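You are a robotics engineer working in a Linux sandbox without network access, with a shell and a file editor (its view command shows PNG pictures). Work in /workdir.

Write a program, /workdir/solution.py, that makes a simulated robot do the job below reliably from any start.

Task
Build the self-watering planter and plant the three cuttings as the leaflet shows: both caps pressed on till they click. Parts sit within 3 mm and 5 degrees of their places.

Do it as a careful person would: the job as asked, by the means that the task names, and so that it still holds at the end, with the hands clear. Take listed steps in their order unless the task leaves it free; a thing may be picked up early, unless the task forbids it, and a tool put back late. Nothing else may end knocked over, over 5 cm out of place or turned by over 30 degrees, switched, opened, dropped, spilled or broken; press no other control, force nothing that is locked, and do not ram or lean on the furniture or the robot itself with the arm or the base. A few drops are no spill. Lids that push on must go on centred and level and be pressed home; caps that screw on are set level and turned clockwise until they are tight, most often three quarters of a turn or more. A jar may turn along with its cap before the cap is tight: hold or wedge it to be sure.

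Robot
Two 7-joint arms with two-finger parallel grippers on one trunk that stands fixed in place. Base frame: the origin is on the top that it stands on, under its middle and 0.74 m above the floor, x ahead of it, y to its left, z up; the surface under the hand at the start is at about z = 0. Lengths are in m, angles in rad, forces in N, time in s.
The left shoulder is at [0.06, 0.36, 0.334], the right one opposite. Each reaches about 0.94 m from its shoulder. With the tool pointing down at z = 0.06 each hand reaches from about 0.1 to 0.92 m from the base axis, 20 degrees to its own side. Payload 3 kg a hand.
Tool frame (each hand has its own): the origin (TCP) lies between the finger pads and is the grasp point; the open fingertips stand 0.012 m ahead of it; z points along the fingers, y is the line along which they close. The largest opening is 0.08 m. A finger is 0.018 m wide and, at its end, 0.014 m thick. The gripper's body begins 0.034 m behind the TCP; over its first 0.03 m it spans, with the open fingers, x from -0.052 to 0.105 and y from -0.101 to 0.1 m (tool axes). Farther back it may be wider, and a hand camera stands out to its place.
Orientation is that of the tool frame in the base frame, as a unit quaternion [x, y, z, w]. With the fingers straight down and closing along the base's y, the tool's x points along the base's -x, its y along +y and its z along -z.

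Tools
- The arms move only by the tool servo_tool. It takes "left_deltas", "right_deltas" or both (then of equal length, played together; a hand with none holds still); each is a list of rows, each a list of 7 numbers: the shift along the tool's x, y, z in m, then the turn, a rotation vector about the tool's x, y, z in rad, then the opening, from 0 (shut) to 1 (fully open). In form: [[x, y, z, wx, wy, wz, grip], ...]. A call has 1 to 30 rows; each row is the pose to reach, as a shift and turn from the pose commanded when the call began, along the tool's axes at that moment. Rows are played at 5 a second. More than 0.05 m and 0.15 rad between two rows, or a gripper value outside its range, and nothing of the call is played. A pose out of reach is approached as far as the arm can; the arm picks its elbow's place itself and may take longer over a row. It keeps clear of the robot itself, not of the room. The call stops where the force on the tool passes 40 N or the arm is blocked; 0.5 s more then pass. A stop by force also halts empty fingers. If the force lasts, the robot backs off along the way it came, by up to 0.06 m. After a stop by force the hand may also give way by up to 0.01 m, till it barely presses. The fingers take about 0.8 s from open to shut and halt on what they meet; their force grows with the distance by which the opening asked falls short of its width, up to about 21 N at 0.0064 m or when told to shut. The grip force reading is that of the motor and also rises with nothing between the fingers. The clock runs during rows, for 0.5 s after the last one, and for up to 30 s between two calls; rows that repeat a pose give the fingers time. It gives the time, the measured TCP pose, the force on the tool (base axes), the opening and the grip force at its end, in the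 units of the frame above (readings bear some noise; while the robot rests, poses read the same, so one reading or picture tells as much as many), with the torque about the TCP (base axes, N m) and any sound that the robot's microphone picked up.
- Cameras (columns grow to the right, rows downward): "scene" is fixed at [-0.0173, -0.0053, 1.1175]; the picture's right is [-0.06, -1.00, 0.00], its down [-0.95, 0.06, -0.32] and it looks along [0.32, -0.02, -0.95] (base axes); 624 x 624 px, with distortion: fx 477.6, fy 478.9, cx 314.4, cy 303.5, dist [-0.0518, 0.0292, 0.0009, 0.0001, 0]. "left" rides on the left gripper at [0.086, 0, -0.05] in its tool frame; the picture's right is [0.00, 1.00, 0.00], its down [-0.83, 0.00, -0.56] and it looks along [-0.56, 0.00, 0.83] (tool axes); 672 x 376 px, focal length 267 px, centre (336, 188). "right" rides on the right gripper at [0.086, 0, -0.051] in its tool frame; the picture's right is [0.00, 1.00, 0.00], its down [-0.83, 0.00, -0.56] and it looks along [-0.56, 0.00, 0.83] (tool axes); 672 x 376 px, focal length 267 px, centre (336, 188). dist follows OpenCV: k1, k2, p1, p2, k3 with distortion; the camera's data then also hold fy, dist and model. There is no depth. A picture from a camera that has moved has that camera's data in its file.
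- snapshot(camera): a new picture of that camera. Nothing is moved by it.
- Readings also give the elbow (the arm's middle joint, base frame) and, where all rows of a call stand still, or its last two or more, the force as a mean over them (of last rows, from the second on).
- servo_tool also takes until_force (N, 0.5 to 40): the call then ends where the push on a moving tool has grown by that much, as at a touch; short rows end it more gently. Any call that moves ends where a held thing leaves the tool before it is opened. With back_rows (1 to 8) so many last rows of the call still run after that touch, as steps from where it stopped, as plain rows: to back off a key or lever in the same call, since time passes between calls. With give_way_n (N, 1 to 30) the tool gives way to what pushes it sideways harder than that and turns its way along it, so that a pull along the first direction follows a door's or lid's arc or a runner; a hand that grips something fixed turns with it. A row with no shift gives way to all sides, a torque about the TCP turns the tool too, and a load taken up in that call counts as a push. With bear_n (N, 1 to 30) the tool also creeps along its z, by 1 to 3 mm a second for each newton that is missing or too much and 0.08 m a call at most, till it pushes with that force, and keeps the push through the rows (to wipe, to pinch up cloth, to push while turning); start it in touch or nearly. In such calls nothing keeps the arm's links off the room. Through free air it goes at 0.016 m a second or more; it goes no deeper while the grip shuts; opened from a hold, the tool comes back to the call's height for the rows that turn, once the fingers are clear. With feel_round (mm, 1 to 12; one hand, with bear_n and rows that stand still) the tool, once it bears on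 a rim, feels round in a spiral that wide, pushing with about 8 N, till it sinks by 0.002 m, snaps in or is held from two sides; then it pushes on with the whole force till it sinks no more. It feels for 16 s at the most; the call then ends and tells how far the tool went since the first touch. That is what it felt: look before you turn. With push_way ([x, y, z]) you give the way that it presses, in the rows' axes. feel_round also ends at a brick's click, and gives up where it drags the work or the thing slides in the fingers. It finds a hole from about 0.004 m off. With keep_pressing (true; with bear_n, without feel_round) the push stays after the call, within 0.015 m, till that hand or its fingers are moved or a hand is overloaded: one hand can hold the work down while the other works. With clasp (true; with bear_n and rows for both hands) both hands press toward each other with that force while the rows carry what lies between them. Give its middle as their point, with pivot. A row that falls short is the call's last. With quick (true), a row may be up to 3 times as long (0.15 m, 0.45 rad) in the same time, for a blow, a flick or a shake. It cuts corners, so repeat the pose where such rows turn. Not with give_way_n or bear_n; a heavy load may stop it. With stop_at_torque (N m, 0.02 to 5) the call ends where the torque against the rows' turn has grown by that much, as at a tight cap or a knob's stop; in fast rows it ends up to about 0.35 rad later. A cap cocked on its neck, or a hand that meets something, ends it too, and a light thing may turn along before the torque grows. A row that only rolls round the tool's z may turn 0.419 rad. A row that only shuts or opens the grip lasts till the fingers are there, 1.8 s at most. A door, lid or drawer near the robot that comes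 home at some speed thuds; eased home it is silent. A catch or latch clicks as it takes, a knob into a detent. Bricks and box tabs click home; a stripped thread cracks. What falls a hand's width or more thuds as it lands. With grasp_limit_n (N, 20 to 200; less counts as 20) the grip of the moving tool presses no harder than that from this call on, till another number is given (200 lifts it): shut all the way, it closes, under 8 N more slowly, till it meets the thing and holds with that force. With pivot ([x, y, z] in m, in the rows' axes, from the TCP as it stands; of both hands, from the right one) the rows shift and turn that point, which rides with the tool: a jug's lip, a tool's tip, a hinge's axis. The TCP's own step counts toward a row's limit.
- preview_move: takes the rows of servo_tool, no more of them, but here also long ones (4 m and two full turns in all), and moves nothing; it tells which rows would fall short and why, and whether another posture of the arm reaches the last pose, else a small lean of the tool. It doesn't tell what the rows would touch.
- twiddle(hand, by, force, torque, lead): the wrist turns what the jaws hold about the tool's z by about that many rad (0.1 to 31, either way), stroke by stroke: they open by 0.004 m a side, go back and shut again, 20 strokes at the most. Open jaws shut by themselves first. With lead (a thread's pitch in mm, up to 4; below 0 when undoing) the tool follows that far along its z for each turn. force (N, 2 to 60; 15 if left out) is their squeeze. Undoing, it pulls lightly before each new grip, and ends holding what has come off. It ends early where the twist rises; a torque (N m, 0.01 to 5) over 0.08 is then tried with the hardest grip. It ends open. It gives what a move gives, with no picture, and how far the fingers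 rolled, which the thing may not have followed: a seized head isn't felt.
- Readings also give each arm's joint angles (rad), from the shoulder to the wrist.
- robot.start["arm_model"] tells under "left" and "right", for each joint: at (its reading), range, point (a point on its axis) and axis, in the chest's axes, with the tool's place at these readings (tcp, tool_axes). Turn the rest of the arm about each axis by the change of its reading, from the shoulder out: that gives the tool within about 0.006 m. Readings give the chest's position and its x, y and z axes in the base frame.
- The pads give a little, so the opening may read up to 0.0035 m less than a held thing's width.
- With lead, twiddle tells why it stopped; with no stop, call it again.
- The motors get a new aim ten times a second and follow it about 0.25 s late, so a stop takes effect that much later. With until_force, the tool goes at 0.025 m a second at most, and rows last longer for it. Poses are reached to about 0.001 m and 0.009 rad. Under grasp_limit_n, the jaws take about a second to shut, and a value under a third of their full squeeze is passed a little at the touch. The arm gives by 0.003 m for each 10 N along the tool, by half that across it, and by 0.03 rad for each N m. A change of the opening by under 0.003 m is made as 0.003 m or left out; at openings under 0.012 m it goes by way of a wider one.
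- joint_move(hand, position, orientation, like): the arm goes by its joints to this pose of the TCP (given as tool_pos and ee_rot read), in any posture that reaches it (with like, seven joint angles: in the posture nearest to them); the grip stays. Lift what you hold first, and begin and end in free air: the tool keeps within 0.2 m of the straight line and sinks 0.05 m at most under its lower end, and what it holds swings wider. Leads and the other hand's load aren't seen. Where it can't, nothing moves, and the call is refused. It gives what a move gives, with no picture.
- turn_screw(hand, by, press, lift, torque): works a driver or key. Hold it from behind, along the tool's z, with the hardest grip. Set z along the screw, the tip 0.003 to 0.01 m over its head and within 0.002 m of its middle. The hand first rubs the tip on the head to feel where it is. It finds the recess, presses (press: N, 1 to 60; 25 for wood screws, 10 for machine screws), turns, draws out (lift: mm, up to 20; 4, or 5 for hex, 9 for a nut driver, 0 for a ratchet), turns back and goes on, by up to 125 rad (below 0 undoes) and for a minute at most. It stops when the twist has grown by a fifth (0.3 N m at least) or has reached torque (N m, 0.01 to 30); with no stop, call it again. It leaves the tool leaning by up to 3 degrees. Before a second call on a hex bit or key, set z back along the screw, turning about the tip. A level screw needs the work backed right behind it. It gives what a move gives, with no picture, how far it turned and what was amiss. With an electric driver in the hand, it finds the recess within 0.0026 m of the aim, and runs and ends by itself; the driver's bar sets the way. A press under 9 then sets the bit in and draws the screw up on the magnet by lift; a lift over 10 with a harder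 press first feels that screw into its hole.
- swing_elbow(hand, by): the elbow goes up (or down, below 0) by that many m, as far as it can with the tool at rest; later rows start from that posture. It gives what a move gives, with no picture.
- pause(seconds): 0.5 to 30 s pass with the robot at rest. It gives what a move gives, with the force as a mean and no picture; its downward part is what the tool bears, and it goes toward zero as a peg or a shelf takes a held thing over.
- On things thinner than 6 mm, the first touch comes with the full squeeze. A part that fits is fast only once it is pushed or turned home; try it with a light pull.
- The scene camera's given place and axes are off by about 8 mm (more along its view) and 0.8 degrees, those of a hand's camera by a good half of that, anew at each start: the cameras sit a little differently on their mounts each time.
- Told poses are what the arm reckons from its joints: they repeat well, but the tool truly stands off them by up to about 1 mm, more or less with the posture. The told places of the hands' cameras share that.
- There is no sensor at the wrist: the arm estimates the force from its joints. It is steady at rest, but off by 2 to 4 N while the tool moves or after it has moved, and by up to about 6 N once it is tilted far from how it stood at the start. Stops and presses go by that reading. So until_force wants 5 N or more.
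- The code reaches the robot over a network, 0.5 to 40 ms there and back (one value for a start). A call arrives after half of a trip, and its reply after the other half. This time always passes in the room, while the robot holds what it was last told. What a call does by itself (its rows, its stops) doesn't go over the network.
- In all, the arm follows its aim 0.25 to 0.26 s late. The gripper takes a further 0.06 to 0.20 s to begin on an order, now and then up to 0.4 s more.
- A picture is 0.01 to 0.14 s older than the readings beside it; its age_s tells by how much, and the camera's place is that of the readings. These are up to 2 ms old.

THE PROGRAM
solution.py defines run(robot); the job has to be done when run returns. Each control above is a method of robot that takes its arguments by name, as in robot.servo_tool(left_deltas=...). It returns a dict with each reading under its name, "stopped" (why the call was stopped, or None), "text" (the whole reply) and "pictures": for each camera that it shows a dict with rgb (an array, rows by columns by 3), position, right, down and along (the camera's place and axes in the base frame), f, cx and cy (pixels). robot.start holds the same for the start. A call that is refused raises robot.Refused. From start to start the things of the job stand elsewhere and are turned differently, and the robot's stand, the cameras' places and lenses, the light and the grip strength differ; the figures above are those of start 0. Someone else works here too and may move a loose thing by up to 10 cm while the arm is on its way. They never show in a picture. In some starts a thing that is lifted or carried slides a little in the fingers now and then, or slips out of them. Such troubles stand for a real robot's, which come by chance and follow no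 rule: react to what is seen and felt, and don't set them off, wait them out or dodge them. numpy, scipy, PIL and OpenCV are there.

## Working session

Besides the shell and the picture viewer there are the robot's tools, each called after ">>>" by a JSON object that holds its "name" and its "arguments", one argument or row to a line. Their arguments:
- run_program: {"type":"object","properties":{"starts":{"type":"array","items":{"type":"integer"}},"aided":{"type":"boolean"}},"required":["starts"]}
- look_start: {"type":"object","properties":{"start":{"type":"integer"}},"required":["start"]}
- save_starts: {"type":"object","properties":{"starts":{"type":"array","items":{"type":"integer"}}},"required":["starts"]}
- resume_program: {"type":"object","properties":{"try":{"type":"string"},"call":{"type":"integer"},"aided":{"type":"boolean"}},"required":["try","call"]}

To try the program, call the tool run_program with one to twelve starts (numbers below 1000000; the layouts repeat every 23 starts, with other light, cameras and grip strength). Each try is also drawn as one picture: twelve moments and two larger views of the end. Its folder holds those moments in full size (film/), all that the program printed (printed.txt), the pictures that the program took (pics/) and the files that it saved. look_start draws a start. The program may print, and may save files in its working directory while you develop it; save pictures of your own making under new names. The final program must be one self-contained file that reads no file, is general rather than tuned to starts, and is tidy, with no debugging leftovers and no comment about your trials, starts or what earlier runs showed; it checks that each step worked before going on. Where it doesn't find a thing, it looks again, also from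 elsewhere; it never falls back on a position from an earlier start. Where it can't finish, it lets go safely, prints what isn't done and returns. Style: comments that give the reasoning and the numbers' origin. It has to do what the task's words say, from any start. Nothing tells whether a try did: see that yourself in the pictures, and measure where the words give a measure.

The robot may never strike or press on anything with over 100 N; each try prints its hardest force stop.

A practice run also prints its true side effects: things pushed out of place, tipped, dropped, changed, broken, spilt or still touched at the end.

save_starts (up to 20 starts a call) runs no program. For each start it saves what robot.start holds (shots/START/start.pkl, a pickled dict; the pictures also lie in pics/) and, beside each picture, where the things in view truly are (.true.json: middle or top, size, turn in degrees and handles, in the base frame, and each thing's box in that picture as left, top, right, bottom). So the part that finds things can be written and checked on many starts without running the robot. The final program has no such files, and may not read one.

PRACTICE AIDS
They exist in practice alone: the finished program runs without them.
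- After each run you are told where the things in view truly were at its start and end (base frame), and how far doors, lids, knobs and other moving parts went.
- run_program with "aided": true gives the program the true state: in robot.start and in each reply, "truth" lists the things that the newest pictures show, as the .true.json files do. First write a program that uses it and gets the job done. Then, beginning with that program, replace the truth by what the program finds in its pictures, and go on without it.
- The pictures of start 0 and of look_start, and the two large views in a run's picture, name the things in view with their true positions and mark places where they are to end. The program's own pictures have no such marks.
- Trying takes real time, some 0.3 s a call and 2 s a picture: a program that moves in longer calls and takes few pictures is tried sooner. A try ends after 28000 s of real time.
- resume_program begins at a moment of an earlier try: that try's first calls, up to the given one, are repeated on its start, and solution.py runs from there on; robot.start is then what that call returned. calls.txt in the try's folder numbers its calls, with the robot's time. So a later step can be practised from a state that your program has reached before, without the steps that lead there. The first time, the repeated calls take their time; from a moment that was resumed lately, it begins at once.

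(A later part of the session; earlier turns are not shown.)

```bash
cd /workdir && cat src/f_find.py src/g_crew.py
```

```text
# ----------------------------------------------------------------------------- finding things

def set_gains(arm, views):
    """Sets the camera's gains by the table. Its dull green fills a quarter of the views at least,
    and only a few small things are greener, whatever the camera's cast."""
    pixels = np.vstack([cv2.blur(view.rgb.astype(np.float32), (4, 4))[::4, ::4].reshape(-1, 3) for view in views])
    tones = np.log(pixels + DARK) @ TONES
    green = tones[np.argsort(tones[:, 1])[len(tones) // 30:len(tones) // 8]]
    table = (np.abs(tones - np.median(green, 0)) < [1, 0.09, 0.12]).all(1)
    arm.gains = (TABLE_RGB / np.median(pixels[table], 0)).astype(np.float32)


class Evidence:
    """What the views say of a colour at each point of a lattice over an area of the table: up to
    1 for each view that shows it there, down to -1 for each that shows just what the map has behind
    that point. Views in which the map's things or the robot hide the point have no say."""

    STEP = np.array([3, 3, 6]) * MM

    def __init__(self, views, colour, things, table, area, height=0.2):
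        self.corner = np.r_[area[0], 0.003]
        size = np.ceil((np.r_[area[1], height] - self.corner) / self.STEP).astype(int)
        self.votes, self.voters = np.zeros((2, *size[::-1]), np.float32)
        xs, ys = np.arange(size[0], dtype=np.float32), np.arange(size[1], dtype=np.float32)[:, None]
        for view in views:
            depths, backdrop, borders = view.backdrop(things, table)
            say = view.likeness(colour) - backdrop * (colour != "table")
            say[borders & (say > 0)] *= 0.5     # where two colours blur, they may pass for a third
            layers = np.dstack([say, depths + 0.002])
            lens = np.array([[view.focal, 0, view.centre[0]], [0, view.focal, view.centre[1]], [0, 0, 1]])
            to_pixels = lens @ (inverse(view.pose) @ pose_of(self.corner, np.diag(self.STEP)))[:3]
            for level in range(size[2]):
                warp = np.c_[to_pixels[:, :2], to_pixels[:, 2:] @ [level, 1]].astype(np.float32)
                said, limit = cv2.split(cv2.warpPerspective(
                    layers, warp, tuple(size[:2]), flags=cv2.WARP_INVERSE_MAP | cv2.INTER_NEAREST))
                depth = warp[2, 0] * xs + (warp[2, 1] * ys + warp[2, 2])
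                seen = (depth > 0.03) & (depth < limit)
                self.votes[level] += said * seen
                self.voters[level] += seen

    def at(self, poses, points):
        """The votes and the voters at a thing's points, in a row for each of its poses. Outside
        the lattice all speaks against it."""
        points = points @ poses[:, :3, :3].swapaxes(1, 2) + poses[:, None, :3, 3]
        cells = np.moveaxis((points - self.corner) / self.STEP, -1, 0)[::-1]
        cells[0] = cells[0].clip(0)
        return (map_coordinates(self.votes, cells, order=1, cval=-1),
                map_coordinates(self.voters, cells, order=1, cval=2))

    def merits(self, poses, probes, halo=()):
        """For each pose the mean say at the probes, less what speaks for the colour in the halo.
        What few views see counts for less."""
        votes, voters = self.at(poses, probes)
        merits = votes.mean(1) / (voters.mean(1) + 0.7)
        if len(halo):
            votes, voters = self.at(poses, halo)
            merits -= (votes.clip(0) / (voters + 0.7)).mean(1)
        return merits

    def best_points(self, count, random):
        """Points drawn from those with the best say."""
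        say = self.votes / (self.voters + 1.5)
        cells = np.argwhere(say >= say.max() - 0.4 * abs(say.max()))
        return self.corner + cells[random.integers(len(cells), size=count), ::-1] * self.STEP


def table_edges(views):
    """The corners of the table (least and greatest x and y), as far as the views show it."""
    area = np.array([[-0.1, -1.2], [1.2, 1.2]])
    evidence = Evidence(views, "table", [], area, area, 0.004)
    green = (evidence.votes[0] > 0.4 * np.maximum(evidence.voters[0], 1)).astype(np.uint8)
    cells = np.argwhere(cv2.morphologyEx(green, cv2.MORPH_OPEN, np.ones((15, 15))))[:, ::-1]
    if not len(cells):
        raise Trouble("the table is not to be seen")
    corners = area[0] + np.array([cells.min(0), cells.max(0)]) * Evidence.STEP[:2]
    corners[0, 0] = min(corners[0, 0], -0.03)       # the near edge lies behind the robot's feet
    return corners


def search(shape, evidence, random, count=6000):
    """The poses of the shape that the evidence bears out best, and how well each.

    A candidate is the x and y of its middle, its height over the table, and its heading, tilt
    and spin. Heights and tilts below 0 count as 0: most things stand upright on the table, so any
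    other pose has to be borne out a little better. What is not picked up is always upright, and
    the leaflet faces the robot.
    """
    def poses_of(draws):
        lift, tilt = draws[:, [2, 4]].clip(0, [0.2, 0.3 if shape is DECK else np.pi]).T * bool(shape.grips)
        heading = 0.7 * np.sin(draws[:, 3]) - np.pi / 2 if shape is LEAFLET else draws[:, 3]
        poses = turns_about(2, heading) @ turns_about(1, tilt) @ turns_about(2, draws[:, 5] * (tilt > 0))
        lowest = (poses[:, 2, :3] @ shape.corners.T).min(1)
        return moved(poses, np.c_[draws[:, :2] - poses[:, :2, :3] @ shape.middle, lift - lowest])

    def merits(draws):
        return evidence.merits(poses_of(draws), shape.probes, shape.halo) - 0.04 * (draws[:, [2, 4]] > 0).sum(1)

    # Each first candidate has one of its probes on a point with a good say.
    draws = np.c_[np.zeros((count, 3)), random.uniform(-np.pi, np.pi, (count, 3))]
    draws[::4, 4] = np.pi / 2
    draws[:, 4] *= bool(shape.grips) and shape is not DECK
    poses = poses_of(draws)
    probes = shape.probes[random.integers(len(shape.probes), size=count), :, None]
    draws[:, :3] = evidence.best_points(count, random) - (poses[:, :3, :3] @ probes)[..., 0] - poses[:, :3, 3]
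    draws[random.uniform(size=count) < 0.6, 2] = -0.01
    merit = merits(draws)
    changes = np.r_[np.full(3, 0.002 + 0.1 * shape.extent), 0.15 if shape.large else 0.3, 0.2, 0.3]
    for generation in range(12):
        # Of those at about the same spot, the best few of each tilt stay, so that rivals live on.
        keep, crowd = [], max(4 - generation // 2, 1)
        for k in np.argsort(-merit):
            alike = ((np.linalg.norm(draws[keep, :2] - draws[k, :2], axis=1) < shape.extent)
                     & (np.abs(draws[keep, 4].clip(0) - max(draws[k, 4], 0)) < 0.5))
            keep += [k] * bool(alike.sum() < crowd)
            if len(keep) >= 8 * crowd:
                break
        changed = draws[keep, None] + 0.8 ** generation * changes * random.normal(size=(len(keep), 50, 6))
        if shape.large:     # a long thing fits nearly as well when it is slid along itself
            changed[:, 30:] = draws[keep, None]
            slides = random.uniform(-0.12, 0.12, (len(keep), 20, 1))
            changed[:, 30:, :2] += poses_of(draws[keep])[:, None, :2, 0] * slides
        changed[:, 0] = draws[keep]
        changed[draws[keep, 4] <= 0, :, 4] = 0
        found = merits(changed.reshape(-1, 6)).reshape(len(keep), -1)
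        draws, merit = changed[np.arange(len(keep)), found.argmax(1)], found.max(1)
    best = [k for k in np.argsort(-merit)[:5] if merit[k] > max(merit.max() - 0.15, 0.12)]
    return zip(poses_of(draws)[best], merit[best])


def settle(thing, views, others):
    """Fits a thing that is roughly found to its edges. Returns the share of them that is there."""
    free = bool(thing.shape.grips)
    for reach in (0.01, 0.005) if thing.shape.large else (0.005,):
        spin = reach / max(thing.shape.extent, 0.02)
        spread = np.r_[reach, reach, free * np.array([0.003, 0.05, 0.05]), spin]
        support = align(thing, views, others, spread, reach)[0]
    # What is nearly upright, or nearly on the table, is taken to be so, unless that fits clearly worse.
    askew = -1, None
    if tilt_of(thing.pose) < 0.15:
        askew = support - 0.12, thing.pose
        thing.pose = moved(thing.set_down(thing.middle * [1, 1, 0], True), thing.bottom * UP)
    on_table = thing.bottom < 0.0025
    thing.pose = moved(thing.pose, -thing.bottom * on_table * UP)
    spread = [0.002, 0.002, 0.002 * (not on_table), 0, 0, 0.05 * (thing.shape.turns or not thing.standing)]
    plain = align(thing, views, others, spread, 0.003)[0], thing.pose
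    support, thing.pose = plain if plain[0] > askew[0] else askew
    return support


def twins_of(shape, pose):
    """The poses that colour alone does not tell from this one."""
    twists = (turns_about(2, np.arange(4) * np.pi / 2) if shape is BOARD else
              turns_about(2, [0, np.pi]) if shape in (TROUGH, DECK) else
              turns_about(0, [0] if shape in (LEAFLET, ARCH, CUTTING) else [0, np.pi]))
    return pose @ moved(twists, shape.middle) @ pose_of(-shape.middle)


def spin_by_leaves(cutting, views, others, table):
    leaves = Evidence(views, "leaf", others, table, cutting.middle[:2] + [[-0.08], [0.08]])
    blades = np.vstack([piece.skin for piece in CUTTING.pieces if piece.colour == "leaf"])
    spun = cutting.pose @ turns_about(2, np.arange(90) * 4 * DEG)
    cutting.pose = spun[leaves.merits(spun, blades).argmax()]


def mouth_shown(cap, views, others):
    """The clear cap's outline is nearly the same either way round. But the rim of its mouth, from
    11 mm out, is a tenth darker than what lies within, and its closed end is plain. Above 0 if
    the views show such a rim where this pose has the mouth, below 0 if they show none."""
    inner, rim = (placed(cap.pose, ring(radius * MM, [0, 0, 0], 60)) for radius in (9, 12.3))
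    steps, weights = [0.0], [0.3]
    for view in views:
        facing = unit(cap.pose[:3, 3] - view.pose[:3, 3]) @ cap.pose[:3, 2]
        seen = view.sees(rim, others)
        if facing > 0.2 and seen.any():
            within, outside = view.sample(view.tones, view.pixels(np.array([inner[seen], rim[seen]])))[..., 0]
            steps += list((within - outside).clip(-0.15, 0.15) - 0.04)      # glints are clipped
            weights += [facing ** 2] * seen.sum()
    return np.average(steps, weights=weights)


def calibrate(trough, views):
    """Measures the trough, and how far each camera stands off its told place, in views of the
    trough from several sides. Which way round it stands shows only now."""
    arms, trials = list({view.arm: None for view in views}), []
    for pose in twins_of(TROUGH, trough.pose):
        trough.pose, supports = pose, []
        for arm in arms:
            arm.camera_error = np.eye(4)
        for shift, reach, both in ((0.006, 0.016, False), (0.003, 0.008, False), (0.002, 0.003, True)):
            supports = [align(trough, [view for view in views if both or view.arm is arm], [],
                              [shift, shift, 0, 0, 0, 0.02], reach, calibrate=arm)[0] for arm in arms]
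        trials.append((min(supports), trough.pose, [arm.camera_error for arm in arms]))
    support, trough.pose, errors = max(trials, key=lambda trial: trial[0])
    for arm, error in zip(arms, errors):
        arm.camera_error = error
    return support


def find(shape, views, things, table, area, random, likely=None):
    """A thing of this shape that the views show in the area and that is not among the things on
    the map; or None. Both its colour and its edges have to be there. Against a pose that is
    likely beforehand, any other has to fit much better."""
    height = 0.03 if shape is LEAFLET else max(shape.height + 0.08, 0.15)
    evidence = Evidence(views, shape.colour, things, table, area, height)
    best, best_merit = None, 0.8
    find.log = []  # DEV
    candidates = [(twin, merit) for pose, merit in search(shape, evidence, random) for twin in twins_of(shape, pose)
                  if twin[2, 2] > -0.7 or shape not in (ARCH, CUTTING, FLOAT)]      # these cannot stand on their heads
    if likely is not None:
        candidates.append((likely, evidence.merits(likely[None], shape.probes, shape.halo)[0] + 0.15))
    for pose, merit in candidates:
        thing = Thing(shape, pose)
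        if shape is CUTTING:
            spin_by_leaves(thing, views, things, table)
        # A thing is rather upright than on its side, and rather so than upside down.
        whole = 2 * merit + settle(thing, views, things) + 0.05 * thing.pose[2, 2]
        if shape is GAUGE_CAP:
            whole += 3 * mouth_shown(thing, views, things)
        find.log.append((whole, merit, *thing.middle / MM, tilt_of(thing.pose) / DEG))  # DEV
        if whole > best_merit:
            best, best_merit = thing, whole
    if best:
        # From afar, only plain cases are taken for sure. Leaves and the clear cap's mouth need a close look.
        plain = best_merit > 1.3 and tilt_of(best.pose) < 0.01
        best.sure = shape.large or (plain and shape not in (CUTTING, GAUGE_CAP))
    return best


# ----------------------------------------------------------------------------- moving and looking

# Large things are looked for first: once on the map, they explain what they hide.
THINGS = [TROUGH, BOARD, DECK, LEAFLET, *[ARCH] * 2, *[POT] * 3, TUBE, FLOAT, FILLER_CAP,
          *[CUTTING] * 3, *[WICK] * 3, GAUGE_CAP]
SAFE_HEIGHT = 0.2       # the hands stay over the tallest part (an arch, 0.18) while one is lost
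# Views of the trough from above and from four sides: the camera's place from the trough's middle,
# and the tool's yaw and pitch in degrees. They are for the left hand; the right one mirrors them.
TROUGH_VIEWS = [(0, 0, 0.32, 0, 34), (-0.1, -0.05, 0.3, 0, 8), (0, -0.13, 0.3, 50, 15),
                (0, 0.13, 0.3, -50, 15), (0.09, 0, 0.33, 0, 50)]


def borne_out(support, colour):
    """Whether a thing is there, by the shares of its edges and its colour that are seen. Shadows
    may take half of the edges away, and glare much of the colour."""
    return support > 0.25 and colour > 0.12 and support + 0.5 * colour > 0.55


class Crew:
    """The two arms at work: they travel, look, and keep the planner's map up to date."""

    def __init__(self, robot):
        self.robot = robot
        self.arms = [Arm(robot, "left"), Arm(robot, "right")]
        self.planner = Planner(self.arms)
        self.random = self.planner.random
        self.planner.things = self.things = [Thing(shape, pose_of(-UP)) for shape in THINGS]
        self.trough = self.things[0]
        for thing in self.things:
            thing.lost, thing.sure = True, False

    def others(self, thing=None):
        """The things, besides this one, that rest in known places."""
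        return [other for other in self.things if not (other is thing or other.held or other.lost)]

    def travel(self, arm, joints, pose=None):
        """Through free air to this posture, in which the tool has this pose."""
        route = RouteSearch(self.planner, arm, joints).best()
        if route is None:
            Dev.noway(self, arm, joints)  # DEV
            raise NoWay(f"the {arm.side} arm finds no free way")
        arm.follow(route)
        if pose is not None: note('  arrived', len(route), (arm.pose - pose)[:3, 3] / MM, gap_between(arm.pose, pose)[1] / DEG)  # DEV
        if pose is not None:
            arm.move(pose)

    def stand_aside(self, arm, joints):
        if np.abs(arm.joints - joints).max() > 0.15:
            self.travel(arm, joints)

    def rise(self, arm, height):
        """Brings the TCP up to this height, as straight as the room allows."""
        pose = moved(arm.aim, (height - arm.aim[2, 3]) * UP)
        joints, reached = arm.solve(pose, arm.joints)
        if height > arm.aim[2, 3] + 0.01 and reached[0] and (arm.slack(joints) > LEAST_SLACK).all():
            aside = self.planner.other(arm).joints
            if self.planner.spare(arm, joints, arm.width, self.planner.room(), aside).min() > 0:
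                with suppress(Trouble):
                    self.travel(arm, joints[0], pose)

    # -- taking pictures

    def look(self, arm):
        """A new view. Things that it shows to be gone from their places are marked as lost. The
        small parts in the planter go where that goes."""
        picture = self.robot.snapshot(camera=arm.side)["pictures"][arm.side]
        arm.note_mount(picture)
        other = self.planner.other(arm)
        balls = np.vstack([self.planner.fixed, np.c_[arm.link_balls(arm.joints)[1][0], Arm.BALLS][:8],
                           np.c_[other.link_balls(other.joints)[1][0], Arm.BALLS]])
        view = View(arm, picture, balls, arm.load)
        for thing in self.others():
            thing.lost = thing.sure and (thing.shape.large or not thing.fitted) and view.misses(thing)
            if thing.lost: note('  MISSED', thing.shape.name, thing.middle / MM, Dev.err(thing))  # DEV
        return view

    def look_from(self, arms, cameras, costs=0.0):
        """The view from the best of these poses that one of the arms gets to, in a list; an empty
        one if none does. The poses have the camera's position and the tool's axes."""
        room, plans = self.planner.room(), []
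        for arm in arms:
            tools = cameras @ pose_of(-arm.mount[:3, 3])
            aside = self.planner.rest(self.planner.other(arm), tools[:1, :3, 3])
            more, joints = self.planner.path_costs(arm, [tools], 0.0, arm.width + 0.01, room, aside)
            if any(thing.lost for thing in self.things):
                more += UNFIT * (hand_to_table(moved(tools, -SAFE_HEIGHT * UP), arm.width) < 0)
            # Short ways are better, and so is a way for which the other arm need not move.
            more += (costs + 0.15 * np.abs(joints - arm.joints).max(1)
                     + min(np.abs(self.planner.other(arm).joints - aside).max(), 1.5))
            plans += [(more[k], arm, aside, joints[k], tools[k]) for k in np.argsort(more)[:2] if more[k] < UNFIT]
        for _, arm, aside, joints, pose in sorted(plans, key=lambda plan: plan[0]):
            note('  view cost', _)  # DEV
            try:
                self.stand_aside(self.planner.other(arm), aside)
                self.travel(arm, joints, pose)
                return [self.look(arm)]
            except Trouble:
                note('  view failed', __import__('sys').exc_info()[1])  # DEV
                self.planner.tried.append((arm, pose))
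        note('  no view', cameras[0, :3, 3] / MM)  # DEV
        return []

    def look_at(self, target, offset, thing=None):
        """A view of the target, where the thing is, from about this far off it (see look_from)."""
        count = 500
        strays = self.random.normal(size=(count, 3)) * np.linspace(0, 0.4, count)[:, None]
        sights = strays * np.linalg.norm(offset) - offset
        # The fingers fill the picture's foot, so the target is kept toward its head.
        yaws, nods = self.random.uniform([-np.pi, -0.4], [np.pi, 0.15], (count, 2)).T
        ahead, aside, up = (unit(sights)[:, None] @ turns_about(2, yaws)[:, :3, :3])[:, 0].T
        pitches = CAMERA_LEAN - np.arctan2(ahead, -up) + nods
        lines = target - np.linspace(0.15, 1, 18)[:, None] * sights[:, None]
        hidden = self.planner.load_gaps(lines, self.planner.room([thing])) < 0.01
        costs = 10 * np.sum(strays ** 2, 1) + (aside / 0.5) ** 4 + 0.5 * pitches ** 2 + 5 * hidden
        cameras = moved(turns_about(2, yaws) @ turns_about(1, pitches + np.pi), target - sights)
        return self.look_from(self.arms, cameras, costs)

    def look_round(self, target, radius, height, count, thing=None):
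        """Views of the target from so many places on a circle over it."""
        offsets = placed(turn(z=self.random.uniform(0, 2 * np.pi)), ring(radius, height * UP, count))
        return [view for offset in offsets for view in self.look_at(target, offset, thing)]

    def sweep(self):
        """Views of the whole table, each time from other places. One takes in about 0.4 x 0.7 m."""
        xs, ys = (np.linspace(low + 0.1, high - 0.1, count) for (low, high), count in zip(self.planner.table.T, (3, 5)))
        return [view for k, y in enumerate(ys) for x in xs[::1 - 2 * (k % 2)]
                for view in self.look_round(np.array([x, y, 0.02]), 0.1, 0.33, 1)]

    # -- the map

    def survey(self):
        """Photographs the table, calibrates the cameras and looks for all things."""
        def rows(arm, ys):
            """The near row looks back to the robot's feet, the far one out to the table's edge."""
            poses = [tool_pose([x, y * np.sign(arm.base[1]), 0.45], 0, pitch * DEG) for k, y in enumerate(ys)
                     for x, pitch in ((0.47, 20), (0.33, 45))[::1 - 2 * (k % 2)]]
            return [view for pose in poses for view in self.look_from([arm], pose[None])]

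        Dev.tag = 'survey'  # DEV
        for arm in self.arms:
            self.rise(arm, 0.4)
        views = []
        for arm in self.arms:
            own = rows(arm, (0.38, 0.12))
            set_gains(arm, own)
            views += own
        # Walls may stand close behind the table, and 0.15 m from its ends.
        self.planner.table = table_edges(views)
        self.planner.fence = self.planner.table + [[-0.35, -0.15], [0.025, 0.15]]
        for arm in self.arms[::-1]:
            outer = abs(self.planner.table[int(arm.base[1] > 0), 1]) - 0.08
            views += rows(arm, [min(outer, 0.64)] * bool(outer > 0.48))
        self.planner.table = table_edges(views)
        note('table', self.planner.table.ravel() / MM)  # DEV

        # Turned end for end, three of the trough's four rings would still fit: 0.76 of its edges.
        for least in (0.85, 0.8, 0.6):
            evidence = Evidence(views, TROUGH.colour, [], self.planner.table, self.planner.table, 0.07)
            for self.trough.pose, _ in list(search(TROUGH, evidence, self.random))[:1]:
                Dev.tag = 'calib'  # DEV
                close = [view for arm in self.arms for side in np.sign(arm.base[1:2])
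                         for x, y, z, yaw, pitch in TROUGH_VIEWS for view in self.look_from([arm], tool_pose(
                             self.trough.pose[:3, 3] + [x, side * y, z], side * yaw * DEG, pitch * DEG)[None])]
                support = calibrate(self.trough, close)
                note('calib', support, [a.camera_error[:3, 3] / MM for a in self.arms], self.trough.pose[:3, 3] / MM)  # DEV
                if support > least:
                    self.trough.lost, self.trough.sure, self.trough.fitted = False, True, True
                    return self.find_lost(views + close, self.planner.table)
            views += self.sweep()
        raise DeadEnd("the trough is not to be found")

    def shift(self, thing, pose):
        """Gives a thing its new pose. All that is fitted in the planter goes along with the trough
        or the deck."""
        change = pose @ inverse(thing.pose)
        for other in self.things:
            if other is thing or (other.fitted and thing.fitted and thing.shape.large):
                other.pose, other.lost, other.sure = change @ other.pose, False, True

    def find_lost(self, views, area):
        for thing in self.things:
            found = thing.lost and find(thing.shape, views, self.others(thing), self.planner.table, area, self.random)
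            if found:
                self.shift(thing, found.pose)
                thing.sure, thing.set_here = found.sure, False
            if found is not False and found is not np.False_: note('find', thing.shape.name, found and (found.middle / MM).round(), found and found.sure, Dev.top(), found and Dev.err(thing))  # DEV

    def inspect(self, thing):
        """Measures a thing anew in close views from all sides. If it is not there, it is lost."""
        Dev.tag = 'inspect ' + thing.shape.name  # DEV
        distance = 0.09 + thing.shape.extent
        views = self.look_round(thing.middle, 0.75 * distance, distance, 5, thing)
        for side in (-1, 1) if thing.shape is GAUGE_CAP and abs(thing.pose[2, 2]) < 0.5 else ():     # into its ends
            views += self.look_at(thing.middle, 0.13 * side * thing.pose[:3, 2] + 0.11 * UP, thing)
        area = thing.middle[:2] + np.array([[-1], [1]]) * (thing.shape.extent + 0.03)
        likely = thing.pose if thing.set_here or thing.fitted else None
        found = find(thing.shape, views, self.others(thing), self.planner.table, area, self.random, likely)
        thing.lost = not found
        if found:
            self.shift(thing, found.pose)
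        note('inspect', thing.shape.name, len(views), found and (found.middle / MM).round(), Dev.top(), Dev.err(thing))  # DEV

    def update_map(self):
        """Finds what is lost: round the place where it surely was, or else all over the table.
        Then takes a close look at what has been seen only vaguely."""
        sweeps = 0
        for _ in range(3 * len(self.things)):
            lost = [thing for thing in self.things if thing.lost]
            vague = [thing for thing in self.things if not thing.sure]
            if not lost and not vague:
                return
            if not lost:
                self.inspect(vague[0])
                continue
            for arm in self.arms:
                self.rise(arm, SAFE_HEIGHT + 0.06)
            if lost[0].sure:
                Dev.tag = 'near ' + lost[0].shape.name  # DEV
                lost[0].sure, spot = False, lost[0].middle * [1, 1, 0] + 0.02 * UP
                area = spot[:2] + np.array([[-1], [1]]) * (lost[0].shape.extent + 0.2)
                self.find_lost(self.look_round(spot, 0.13, 0.3, 4, lost[0]), area)
            elif sweeps < 3:
                Dev.tag = 'sweep'  # DEV
                sweeps += 1
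                self.find_lost(self.sweep(), self.planner.table)
            else:
                break
        raise DeadEnd(f"the {(lost + vague)[0].shape.name} is not to be found")

    def measure(self, thing, views, slide):
        """Fits a thing that rests where it is to the views: it may have slid by about slide, and
        turned accordingly. False if they show that it is not there."""
        turn_shows = bool(thing.shape.turns or thing.shape.large or not thing.standing)
        spin = slide / max(thing.shape.extent, 0.02) * turn_shows
        trial, others = Thing(thing.shape, thing.pose), self.others(thing)
        # Its height is known, but the camera's only to about 0.7 mm.
        support, count = align(trial, views, others, [slide, slide, 0.0007, 0, 0, spin], 0.002 + 1.5 * slide)
        colour = colour_shown(trial, views, others)
        note('  measure', thing.shape.name, support, count, colour, (trial.pose - thing.pose)[:3, 3] / MM, 'err', Dev.err(trial))  # DEV
        if count >= 20 and borne_out(support, colour):
            self.shift(thing, moved(trial.pose, (thing.pose - trial.pose)[2, 3] * UP))
        return count < 20 or borne_out(support, colour)
```

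```bash
cd /workdir && grep -n "PLAN\|TROUBLE\|STOP\|TRUE\|inspect\|find " runs/031_start139/log.txt | cut -c1-260 | tail -60
```

```text
352:[974s #608] inspect filler cap 5 [173. 425.  10.] 2.30/0.67@173,424,10/0 2.15/0.60@173,424,10/0 [-0.7 -0.4  0. ] tilt 0.0/0
353:[974s #608] PLAN filler cap left [173.3 424.6  10. ] g 0 p53y58 p53y-116 3.66 True
366:[1031s #626] TROUBLE injected with filler cap
368:[1042s #632] STOP servo_tool stopped in row 3 (left hand): the held thing left the tool; the commanded pose is now the measured one
369:[1042s #632] TROUBLE a part slipped out of the left hand
380:[1060s #648] find filler cap [406. 502.  10.] True 2.28/0.67@405,501,10/0 2.20/0.64@405,501,10/0 [-0.5 -0.2  0. ] tilt 0.0/0
381:[1060s #648] PLAN filler cap left [405.5 501.8  10. ] g 0 p4y69 p4y-29 0.04 True
398:[1098s #675]   TRUE ([0.323, 0.059, 0.078], [0.068, 0.088], 0, -125.0) 0.34
406:[1125s #690] PLAN pot left [410.5 360.9  20. ] g 0 p33y1 p33y-13 1.02 True
417:[1150s #706] TROUBLE injected with pot
424:[1179s #723]   TRUE ([0.645, -0.3, 0.02], [0.0, 0.04], 0, -81.0) None
435:[1218s #752] inspect pot 5 [ 643. -300.   21.] 1.73/0.50@643,-300,20/0 1.25/0.50@643,-299,26/175 [-1.8 -0.2  0.8] tilt 0.9/0
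436:[1218s #752] PLAN pot left [449.6 249.2  20. ] g 0 p28y-44 p28y-6 1.14 True
453:[1267s #783]   TRUE ([0.288, 0.314, 0.06], [0.04, 0.08], 0, -171.0) 0.62
454:[1268s #784] PLAN pot left [400.9 157.8  20. ] g 0 p32y-22 p32y-74 1.22 True
470:[1305s #810]   TRUE ([0.287, 0.224, 0.06], [0.04, 0.08], 0, -145.0) 1.22
471:[1307s #811] PLAN pot right [ 643.2 -300.2   20.8] g 0 p3y-31 p2y116 0.29 True
487:[1355s #842]   TRUE ([0.286, 0.134, 0.06], [0.04, 0.08], 0, 66.0) 1.01
488:[1356s #843] PLAN gauge tube right [ 563.6 -181.1   47.5] g 0 p0y133 p0y173 0.19 True
502:[1388s #863] TROUBLE injected with gauge tube
508:[1409s #878]   TRUE ([0.57, -0.176, 0.062], [0.014, 0.11], 1, -145.0) None
519:[1439s #902] inspect gauge tube 5 None 0.49/0.13@591,-186,121/0 0.34/0.13@592,-187,119/179 [  0.5 -24.6 -57.5] tilt 0.0/3
559:[1553s #974] find gauge tube [169. -60.  13.] False 1.51/0.33@169,-59,12/87 1.34/0.33@170,-59,15/91 [-1.5  0.2 -0.2] tilt 87.8/88
572:[1593s #1003] inspect gauge tube 5 [170. -60.  15.] 1.55/0.48@170,-59,15/92 1.53/0.48@169,-60,12/87 [-0.9  0.2  2.4] tilt 92.1/88
573:[1593s #1003] PLAN gauge tube left [170.1 -59.8  15.4] g 0 p11y-62 p11y-73 5.30 [ 550.2 -135.6   17.1]
593:[1667s #1034]   TRUE ([0.565, -0.179, 0.013], [-0.006, 0.032], 88, 17.0) None
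594:[1668s #1035] PLAN gauge tube right [ 564.1 -180.3   15.4] g 1 p49y-73 p-43y129 1.87 True
603:[1698s #1049] TROUBLE the fingers did not close on the gauge tube
614:[1731s #1074] inspect gauge tube 5 [ 561. -180.   13.] 1.61/0.50@560,-179,12/87 1.58/0.50@560,-180,15/92 [-1.1  0.1 -0.3] tilt 87.9/88
615:[1731s #1074] PLAN gauge tube right [ 560.9 -179.9   12.7] g 1 p-11y-73 p80y-79 5.36 True
623:[1776s #1086] STOP servo_tool stopped in row 6 (right hand): the held thing left the tool; the commanded pose is now the measured one
624:[1776s #1086] TROUBLE a part slipped out of the right hand
634:[1801s #1105] find gauge tube [ 486. -196.   13.] False 1.72/0.45@485,-196,12/87 1.70/0.45@486,-196,15/92 [-1.2 -0.3 -0.2] tilt 88.0/88
646:[1834s #1131] inspect gauge tube 5 [ 487. -196.   13.] 1.75/0.52@486,-196,12/87 1.53/0.52@486,-196,15/92 [-0.5 -0.4 -0.1] tilt 87.6/88
647:[1834s #1131] TROUBLE no grip is to be had on the gauge tube
658:[1895s #1160] inspect gauge tube 5 [ 486. -196.   13.] 1.59/0.50@486,-196,12/87 1.57/0.50@486,-196,15/92 [-0.7 -0.3 -0.2] tilt 87.8/88
659:[1895s #1160] TROUBLE no grip is to be had on the gauge tube
671:[1964s #1192] inspect gauge tube 5 [ 487. -196.   13.] 1.62/0.49@486,-196,12/87 1.40/0.49@486,-196,15/91 [-0.4 -0.3 -0.3] tilt 87.8/88
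672:[1964s #1192] TROUBLE no grip is to be had on the gauge tube
684:[2022s #1217] inspect gauge tube 5 [ 487. -196.   13.] 1.80/0.51@486,-196,12/87 1.61/0.51@486,-196,15/91 [-0.3 -0.3 -0.3] tilt 88.0/88
685:[2022s #1217] TROUBLE no grip is to be had on the gauge tube
696:[2075s #1241] inspect gauge tube 5 [ 487. -197.   13.] 1.62/0.51@486,-196,12/87 1.48/0.51@486,-196,15/92 [-0.4 -0.6 -0.1] tilt 87.6/88
697:[2075s #1241] TROUBLE no grip is to be had on the gauge tube
710:[2133s #1267] inspect gauge tube 5 [ 486. -196.   13.] 1.59/0.51@486,-196,12/87 1.48/0.51@486,-196,15/92 [-0.8 -0.4 -0.1] tilt 87.6/88
711:[2133s #1267] TROUBLE no grip is to be had on the gauge tube
722:[2198s #1297] inspect gauge tube 5 [ 487. -197.   15.] 1.67/0.50@486,-196,15/91 1.56/0.50@486,-196,12/87 [-0.4 -0.6  2.2] tilt 91.8/88
723:[2198s #1297] PLAN gauge tube right [ 486.6 -196.6   15.2] g 1 p-28y120 p64y-85 2.39 True
733:[2231s #1312] TROUBLE the fingers did not close on the gauge tube
745:[2266s #1340] inspect gauge tube 5 [ 486. -196.   13.] 1.56/0.49@486,-196,12/87 1.48/0.49@485,-196,15/92 [-0.9 -0.5 -0.3] tilt 87.9/88
746:[2266s #1340] TROUBLE no grip is to be had on the gauge tube
757:[2317s #1362] inspect gauge tube 5 [ 486. -196.   13.] 1.62/0.49@486,-196,12/87 1.46/0.49@486,-196,15/92 [-0.8 -0.4 -0.1] tilt 87.6/88
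758:[2317s #1362] TROUBLE no grip is to be had on the gauge tube
770:[2369s #1384] inspect gauge tube 5 [ 486. -197.   13.] 1.62/0.50@485,-196,13/88 1.59/0.50@485,-196,15/91 [-1.  -0.7  0. ] tilt 88.4/88
771:[2369s #1384] TROUBLE no grip is to be had on the gauge tube
782:[2440s #1419] inspect gauge tube 5 [ 486. -197.   13.] 1.66/0.51@485,-196,12/87 1.42/0.51@485,-196,16/93 [-1.3 -0.7 -0.3] tilt 87.8/88
783:[2440s #1419] TROUBLE no grip is to be had on the gauge tube
802:    note('TROUBLE', trouble); Dev.trouble()  # DEV
809:[2440s #1419] TROUBLE dev cap on troubles
828:    note('TROUBLE', trouble); Dev.trouble()  # DEV
845:    note('TROUBLE', trouble); Dev.trouble()  # DEV
```

```bash
cd /workdir && cat src/c_arm.py; cat dev/r_fault.py dev/r_run.py
```

```text
# ----------------------------------------------------------------------------- the arms

FULL_OPENING = 0.08
FINGERTIP = 0.012           # ahead of the TCP
CAMERA_LEAN = 34.3 * DEG    # at this pitch of the tool its camera looks straight down
ROW_SHIFT, ROW_TURN, ROWS_PER_CALL = 0.048, 0.14, 30    # just inside servo_tool's limits
LONGEST_SWING = 0.9         # of a joint in one joint_move: the tool then strays little from a straight line


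def hand_boxes(opening):
    """The hand as boxes in the tool frame (lows, highs): two fingertips, two finger roots, the
    body, the block on its back, the camera, its stalk and the handle on the wrist."""
    half = opening / 2 / MM
    boxes = np.array([
        [-9, half, -7, 9, half + 14, 12], [-9, -half - 14, -7, 9, -half, 12],
        [-11, half + 8, -34, 11, half + 26, -7], [-11, -half - 26, -34, 11, -half - 8, -7],
        [-20, -101, -112, 20, 101, -34], [-52, -17, -82, -20, 17, -44],
        [73, -16, -83, 108, 16, -47], [20, -6, -98, 76, 6, -68],
        [-80, -80, -158, 0, 0, -110]]) * MM
    return boxes[:, :3], boxes[:, 3:]


def camera_pose(picture):
    """A camera's frame has x to the right, y down and z along its view."""
    return trued(pose_of(picture["position"], np.array([picture["right"], picture["down"], picture["along"]]).T))


class Arm:
    """One arm: a model of its joints, and moves of its tool to poses in the base frame."""

    # Radii of the balls that link_balls sets along the arm: shoulder (2), upper arm (2),
    # elbow (2), forearm (6), wrist (4).
    BALLS = np.array([65, 65, 60, 60, 60, 60, 60, 60, 45, 45, 50, 50, 55, 50, 50, 46]) * MM

    def __init__(self, robot, side):
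        self.robot, self.side = robot, side
        model = robot.start["arm_model"][side]
        chest = pose_of(robot.start["chest position"], np.array(robot.start["chest axes"]).T)
        self.reference = np.array(model["at"])
        self.limits = np.array(model["range"])
        self.points = placed(chest, model["point"])
        self.axes = unit(np.array(model["axis"]) @ chest[:3, :3].T)
        self.crosses = np.cross(np.eye(3)[None], self.axes[:, None, :])
        self.tool = trued(chest @ pose_of(model["tcp"], np.array(model["tool_axes"]).T))
        self.base = np.array([*self.points[0, :2], 0.0])
        self.snapped = False            # a cap has been heard to snap
        self.read(robot.start)
        self.aim = self.pose            # the pose last commanded: rows count from it
        self.opening = FULL_OPENING     # the opening last asked for
        self.mounts = []
        self.note_mount(robot.start["pictures"][side])
        self.camera_error = np.eye(4)   # from the camera's told pose to its true one
        self.gains = np.ones(3, np.float32)     # even out the camera's brightness and colour cast
        self.way = None                 # the Way that the hand is on; None in free air
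        self.load = self.grip = self.origin = None      # the held thing, its Grip, the Place it came from
        self.hold = np.eye(4)           # the held thing's pose in the tool frame

    # -- model

    def forward(self, joints):
        """Tool poses, and the joints' points and axes, for rows of joint angles."""
        joints = np.atleast_2d(joints)
        rotation = np.tile(np.eye(3), (len(joints), 1, 1))
        shift = np.zeros((len(joints), 3))
        points, axes = [], []
        for j, cross in enumerate(self.crosses):
            points.append(rotation @ self.points[j] + shift)
            axes.append(rotation @ self.axes[j])
            angle = (joints[:, j] - self.reference[j])[:, None, None]
            rotation = rotation @ (np.eye(3) + np.sin(angle) * cross
                                   + (1 - np.cos(angle)) * (cross @ cross))
            shift = points[-1] - rotation @ self.points[j]
        poses = np.tile(np.eye(4), (len(joints), 1, 1))
        poses[:, :3, :3], poses[:, :3, 3] = rotation, shift
        return poses @ self.tool, np.stack(points, 1), np.stack(axes, 1)

    def solve(self, poses, seeds, rounds=12):
        """Joint angles near the seeds that reach the poses, by damped least squares, and whether
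        they do. The third joint, which swings the elbow out, stays as seeded."""
        poses = poses.reshape(-1, 4, 4)
        joints = np.array(np.broadcast_to(seeds, (len(poses), 7)), float)
        for _ in range(rounds):
            now, points, axes = self.forward(joints)
            twist = rotation_vector(poses[:, :3, :3] @ now[:, :3, :3].transpose(0, 2, 1))
            error = np.hstack([poses[:, :3, 3] - now[:, :3, 3], 0.3 * twist])
            slope = np.concatenate([np.cross(axes, now[:, None, :3, 3] - points), 0.3 * axes], 2)
            slope[:, 2] = 0
            normal = slope.transpose(0, 2, 1) @ slope + 1e-4 * np.eye(6)
            step = (slope @ np.linalg.solve(normal, error[..., None]))[..., 0]
            joints += step * 0.6 / np.maximum(np.abs(step).max(1, keepdims=True), 0.6)
            joints[:, :6] = joints[:, :6].clip(self.limits[:6, 0], self.limits[:6, 1])
        return joints, np.linalg.norm(error, axis=1) < 0.001

    def posture(self, poses, swing=0.0):
        """Elbow-up joint angles for the poses, the third joint at swing, and whether they reach."""
        poses = poses.reshape(-1, 4, 4)
        wrist = poses[:, :3, 3] - 0.2 * poses[:, :3, 2] - self.base
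        sign = np.sign(self.axes[0, 2])     # the two arms count their turns in opposite senses
        bearing = np.arctan2(wrist[:, 1], wrist[:, 0])
        seeds = np.tile([0, 0, 0, 2.2, 0, 1.3, 0], (len(poses), 1))
        seeds[:, 0], seeds[:, 2] = sign * bearing - swing, swing
        seeds[:, 6] = sign * (bearing - np.arctan2(-poses[:, 0, 1], poses[:, 1, 1]))
        joints, reached = self.solve(poses, seeds, rounds=20)
        middle = self.limits[6].mean()
        joints[:, 6] = middle + wrapped(joints[:, 6] - middle)
        return joints, reached

    def slack(self, joints):
        """How far each joint is from the nearer end of its range."""
        return np.minimum(joints - self.limits[:, 0], self.limits[:, 1] - joints)

    def link_balls(self, joints):
        """Tool poses, and the middles of the balls (see BALLS) that stand for the links."""
        poses, points, axes = self.forward(joints)
        shoulder, upper, elbow, wrist = (points[:, j] for j in (1, 2, 3, 4))
        along = axes[:, 4] * np.sign(np.sum(axes[:, 4] * (wrist - elbow), 1, keepdims=True))
        return poses, np.stack([
            shoulder + 0.07 * axes[:, 1], shoulder - 0.07 * axes[:, 1],
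            0.6 * shoulder + 0.4 * upper, 0.3 * shoulder + 0.7 * upper,
            elbow + 0.055 * axes[:, 3], elbow - 0.055 * axes[:, 3],
            wrist - 0.31 * along, wrist - 0.22 * along,
            wrist - 0.11 * along + 0.07 * axes[:, 5], wrist - 0.11 * along - 0.07 * axes[:, 5],
            wrist + 0.075 * axes[:, 5], wrist - 0.075 * axes[:, 5],
            wrist, *[poses[:, :3, 3] - back * poses[:, :3, 2] for back in (0.247, 0.197, 0.152)],
        ], 1)

    # -- moves

    def read(self, reply):
        rotation = Rotation.from_quat(reply[f"{self.side}_ee_rot"]).as_matrix()
        self.pose = pose_of(reply[f"{self.side}_tool_pos"], rotation)
        self.joints = np.array(reply[f"{self.side}_joint angles"])
        self.force = np.array(reply[f"{self.side}_force"])
        self.width = reply[f"{self.side}_gripper_width"]
        self.snapped |= bool(re.search(r"heard:.*(snap|click)", reply["text"]))
        self.reply = reply

    def note_mount(self, picture):
        """The camera's told pose in the tool frame, as a mean that evens out the readings' noise."""
        self.mounts.append(inverse(self.pose) @ camera_pose(picture))
        self.mount = trued(np.mean(self.mounts[:12], 0))

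    def rows(self, poses):
        back = inverse(self.aim)
        steps = [back @ pose for pose in poses]
        grip = self.opening / FULL_OPENING
        return {f"{self.side}_deltas": [
            [*s[:3, 3].tolist(), *rotation_vector(s[:3, :3]).tolist(), grip] for s in steps]}

    def play(self, poses, **options):
        """One call of servo_tool. Returns why it ended early, or None."""
        self.read(self.robot.servo_tool(**self.rows(poses), **options))
        stopped = self.reply["stopped"]
        if not stopped and "out of reach" in self.reply["text"]:
            stopped = "out of reach"
        strayed = np.linalg.norm(self.pose[:3, 3] - poses[-1][:3, 3]) > 0.004
        self.aim = self.pose if stopped or strayed or "bear_n" in options else poses[-1]
        if stopped and "left the tool" in stopped:
            raise Slip(self)
        return stopped

    def heed(self, stopped):
        """On a way that should be free, any early end is trouble."""
        if stopped:
            raise Slip(self) if "left the tool" in stopped else Blocked(f"the {self.side} hand was stopped: {stopped}")

    def move(self, *poses, pace=1.0):
        """Through the poses, at this share of the top speed, easing in and out so that what is
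        held does not turn in the pads."""
        knots = [self.aim, *poses]
        lengths = [max(*np.divide(gap_between(a, b), (ROW_SHIFT, ROW_TURN)), 1e-9) for a, b in zip(knots, knots[1:])]
        marks = np.r_[0, np.cumsum(lengths)] / pace
        # Long ways are cut into equal calls, each with half-speed first and last rows, and one
        # more in which the arm comes to rest.
        calls = int(np.ceil(marks[-1] / (ROWS_PER_CALL - 2)))
        for call in range(calls):
            steps = np.r_[0.5, np.ones(int(np.ceil(marks[-1] / calls)) - 1), 0.5, 0]
            shares = (call + np.cumsum(steps) / steps.sum()) / calls
            places = np.interp(shares * marks[-1], marks, np.arange(len(knots)))
            whole = np.minimum(places.astype(int), len(knots) - 2)
            self.heed(self.play([between(knots[k], knots[k + 1], place - k) for k, place in zip(whole, places)]))

    def creep(self, shift, stride, force):
        """Along the shift, stride a row, till the tool is pushed back with force. True if it was."""
        count = int(np.ceil(np.linalg.norm(shift) / stride))
        poses = [moved(self.aim, shift * k / count) for k in range(1, count + 1)]
        for first in range(0, count, ROWS_PER_CALL):
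            stopped = self.play(poses[first:first + ROWS_PER_CALL], until_force=force)
            if stopped:
                self.heed(stopped == "out of reach" and stopped)
                return True
        return False

    def lower(self, by, stride, force):
        return self.creep(-by * UP, stride, force)

    def swing(self, like):
        """To this posture in a straight line of the joints, so that the elbow goes the planned way
        too. Where such a move is refused, rows take the tool along the same way."""
        poses = self.forward(np.linspace(self.joints, like, 12))[0]
        try:
            self.read(self.robot.joint_move(
                hand=self.side, position=poses[-1, :3, 3].tolist(), like=like.tolist(),
                orientation=Rotation.from_matrix(poses[-1, :3, :3]).as_quat().tolist()))
        except self.robot.Refused:
            self.move(*poses[1:], pace=0.7)
        else:
            self.aim = self.pose
            if np.abs(self.joints - like).max() > 0.08: note('  posture', self.side, (self.joints - like) / DEG, like)  # DEV
            self.heed(self.reply["stopped"])

    def follow(self, postures):
        """Through the postures. If something is in the way, the arm goes back the way it came."""
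        for start, end in zip([self.joints, *postures], postures):
            swings = np.linspace(start, end, int(np.abs(end - start).max() / LONGEST_SWING) + 2)
            for before, like in zip(swings, swings[1:]):
                try:
                    self.swing(like)
                except Blocked:
                    self.swing(before)
                    raise

    def set_opening(self, opening, **options):
        """The fingers take up to 0.6 s to begin and 0.8 s for their whole way: 7 rows."""
        self.opening = float(np.clip(opening, 0, FULL_OPENING))
        self.play([self.aim] * 7, **options)
# after the first pick of each shape, a Trouble: exercises recover / set_aside
Dev.most_calls, Dev.most_troubles = 2600, 19
_pick = Builder.pick; _seen = set()
def pick(self, plan):
    _pick(self, plan)
    if plan.thing.shape not in _seen and not isinstance(plan.place, Push):
        _seen.add(plan.thing.shape)
        self.enter(plan.arm, plan.put); self.planner.tried.pop()
        raise Trouble('injected with ' + plan.thing.shape.name)
Builder.pick = pick
_run = run
def run(robot):
    t0 = time.process_time()
    try: _run(Spy(robot))
    except Exception: note(traceback.format_exc()); print(Dev.lines[-1][-900:])
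    note('cpu', time.process_time() - t0, 'MB', Dev.mem()); dump()
```

```bash
cd /workdir && sed -n 488,520p runs/031_start139/log.txt | cut -c1-260; sed -n 520,560p runs/031_start139/log.txt | cut -c1-220 | head -20; sed -n 860,882p runs/031_start139/calls.txt | cut -c1-330
```

```text
[1356s #843] PLAN gauge tube right [ 563.6 -181.1   47.5] g 0 p0y133 p0y173 0.19 True
[1367s #848]   posture right [ 11.3  -0.1 -11.2   0.1  -0.3  -0.1  -0.1] [ 0.3 -0.   0.   2.1 -0.   1.1 -2. ]
[1369s #849]   arrived 2 [0.  0.4 0.1] 0.18
[1370s #851]   measure gauge tube 0.79 153 0.7389603 [-0.6 -0.3 -0.1] err [-2.  -0.4 -0.6] tilt 0.0/0
[1370s #851]   measure gauge tube 0.78 153 0.7390993 [ 0.  -0.  -0.1] err [-2.  -0.4 -0.6] tilt 0.0/0
[1372s #853]   measure gauge tube 0.77 204 0.7474909 [-0.1  0.1 -0.5] err [-2.1 -0.2 -1. ] tilt 0.0/0
[1372s #853]   measure gauge tube 0.77 357 0.7435703 [-0.1  0.1 -0.5] err [-2.2 -0.2 -1. ] tilt 0.0/0
[1376s #856]   measure gauge tube 0.80 516 0.7444462 [-0.   0.   1.4] err [-2.2 -0.1  0.9] tilt 0.0/0
[1378s #857]   width 22.10
[1380s #859]   hold 0.50 0.65 104 [0.1 0.1 0.1] [-0.1  0.2  0. ] err [-2.3  0.8  6.5] tilt 0.2/0
[1380s #859]   hold 3.00 0.92 100 [0.8 0.1 4.7] [-0.   0.3  0. ] err [-1.8  0.2  2. ] tilt 0.2/0
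[1380s #859]   hold 7.00 0.94 98 [0.3 0.2 4.6] [0.1 0.8 0.4] err [-2.   0.4  2. ] tilt 0.7/0
[1387s #862]   posture right [-10.4   0.1  10.3  -0.2   0.6   0.2  -0.4] [ 1.1 -0.   0.   2.5 -0.   0.7 -1.9]
[1387s #862]   arrived 2 [ 0.9 -0.  -0.2] 0.31
[1388s #863] TROUBLE injected with gauge tube
[1394s #866]   arrived 2 [-0.6  1.2  0. ] 0.22
[1398s #869]   hold 0.50 0.93 100 [0.  0.  0.1] [ 0. -0.  0.] err [-1.7  0.2  1.5] tilt 0.4/1
[1399s #871]   hold 0.50 0.93 100 [0. 0. 0.] [ 0. -0.  0.] err [-1.7  0.1  0.9] tilt 0.4/1
[1403s #874]   fed True [ 1.5 -0.5  1. ] [-1.1 -1.4  0.2]
[1409s #878]   measure gauge tube 0.31 180 0.7403526 [4.1 5.  0.1] err [ -0.5  -0.6 -14.4] tilt 0.0/1
[1409s #878]   TRUE ([0.57, -0.176, 0.062], [0.014, 0.11], 1, -145.0) None
[1410s #879]   view cost 0.34
[1415s #882]   arrived 1 [ 0.4 -0.2 -0.5] 0.22
[1416s #884]   view cost 0.15
[1418s #885]   arrived 1 [-0.3  0.3 -0.5] 0.38
[1420s #887]   view cost 0.32
[1423s #889]   arrived 1 [-0.1 -0.3  0.4] 0.25
[1424s #891]   view cost 0.32
[1426s #892]   arrived 1 [ 0.3  0.5 -0.1] 0.28
[1427s #894]   view cost 0.70
[1438s #900]   arrived 2 [-0.2  0.2 -0.3] 0.11
[1439s #902] inspect gauge tube 5 None 0.49/0.13@591,-186,121/0 0.34/0.13@592,-187,119/179 [  0.5 -24.6 -57.5] tilt 0.0/3
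[1441s #903]   arrived 1 [0.  0.  0.2] 0.27
[1441s #903]   arrived 1 [0.  0.  0.2] 0.27
[1442s #904]   view cost 7.13
[1442s #904] NOWAY right [ 0.4  0.1 -0.   2.1  0.   0.9  1.2] [ 2.4 -0.7  0.   2.9  0.2  1.6  0.3]
[1442s #904]   view failed the right arm finds no free way
[1442s #904]   view cost 7.15
[1442s #904] NOWAY right [ 0.4  0.1 -0.   2.1  0.   0.9  1.2] [ 2.3 -0.6  0.   2.9  0.3  1.6  0.3]
[1442s #904]   view failed the right arm finds no free way
[1442s #904]   view cost 10.25
[1466s #905] SOUND joint_move heard: thud
[1473s #909]   arrived 2 [-0.2  0.  -0.4] 0.15
[1474s #911]   view cost 1.75
[1485s #917]   arrived 1 [ 0.  -0.4  0.1] 0.35
[1486s #919]   view cost 0.45
[1489s #921]   arrived 1 [ 0.1  0.5 -0.1] 0.19
[1490s #923]   view cost 1.16
[1494s #925]   arrived 1 [-0.3  0.2 -0.1] 0.10
[1495s #927]   view cost 0.19
[1497s #928]   arrived 1 [-1.6 -0.1 -0.6] 0.05
[1498s #930]   view cost 1.65
[1506s #934]   arrived 1 [-0.6  0.4 -0.2] 0.16
860 1381.4 s servo_tool
861 1384.7 s joint_move
862 1387.3 s joint_move
863 1388.4 s servo_tool
864 1389.5 s servo_tool
865 1392.1 s joint_move
866 1394.2 s joint_move
867 1396.1 s servo_tool
868 1397.6 s servo_tool
869 1397.6 s snapshot
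870 1398.8 s servo_tool
871 1398.8 s snapshot
872 1399.9 s servo_tool
873 1401.7 s servo_tool
874 1403.1 s servo_tool
875 1405.2 s servo_tool
876 1407.3 s servo_tool
877 1408.6 s servo_tool
878 1408.6 s snapshot
879 1410.2 s servo_tool
880 1412.1 s joint_move
881 1413.6 s joint_move
882 1415.1 s joint_move
```

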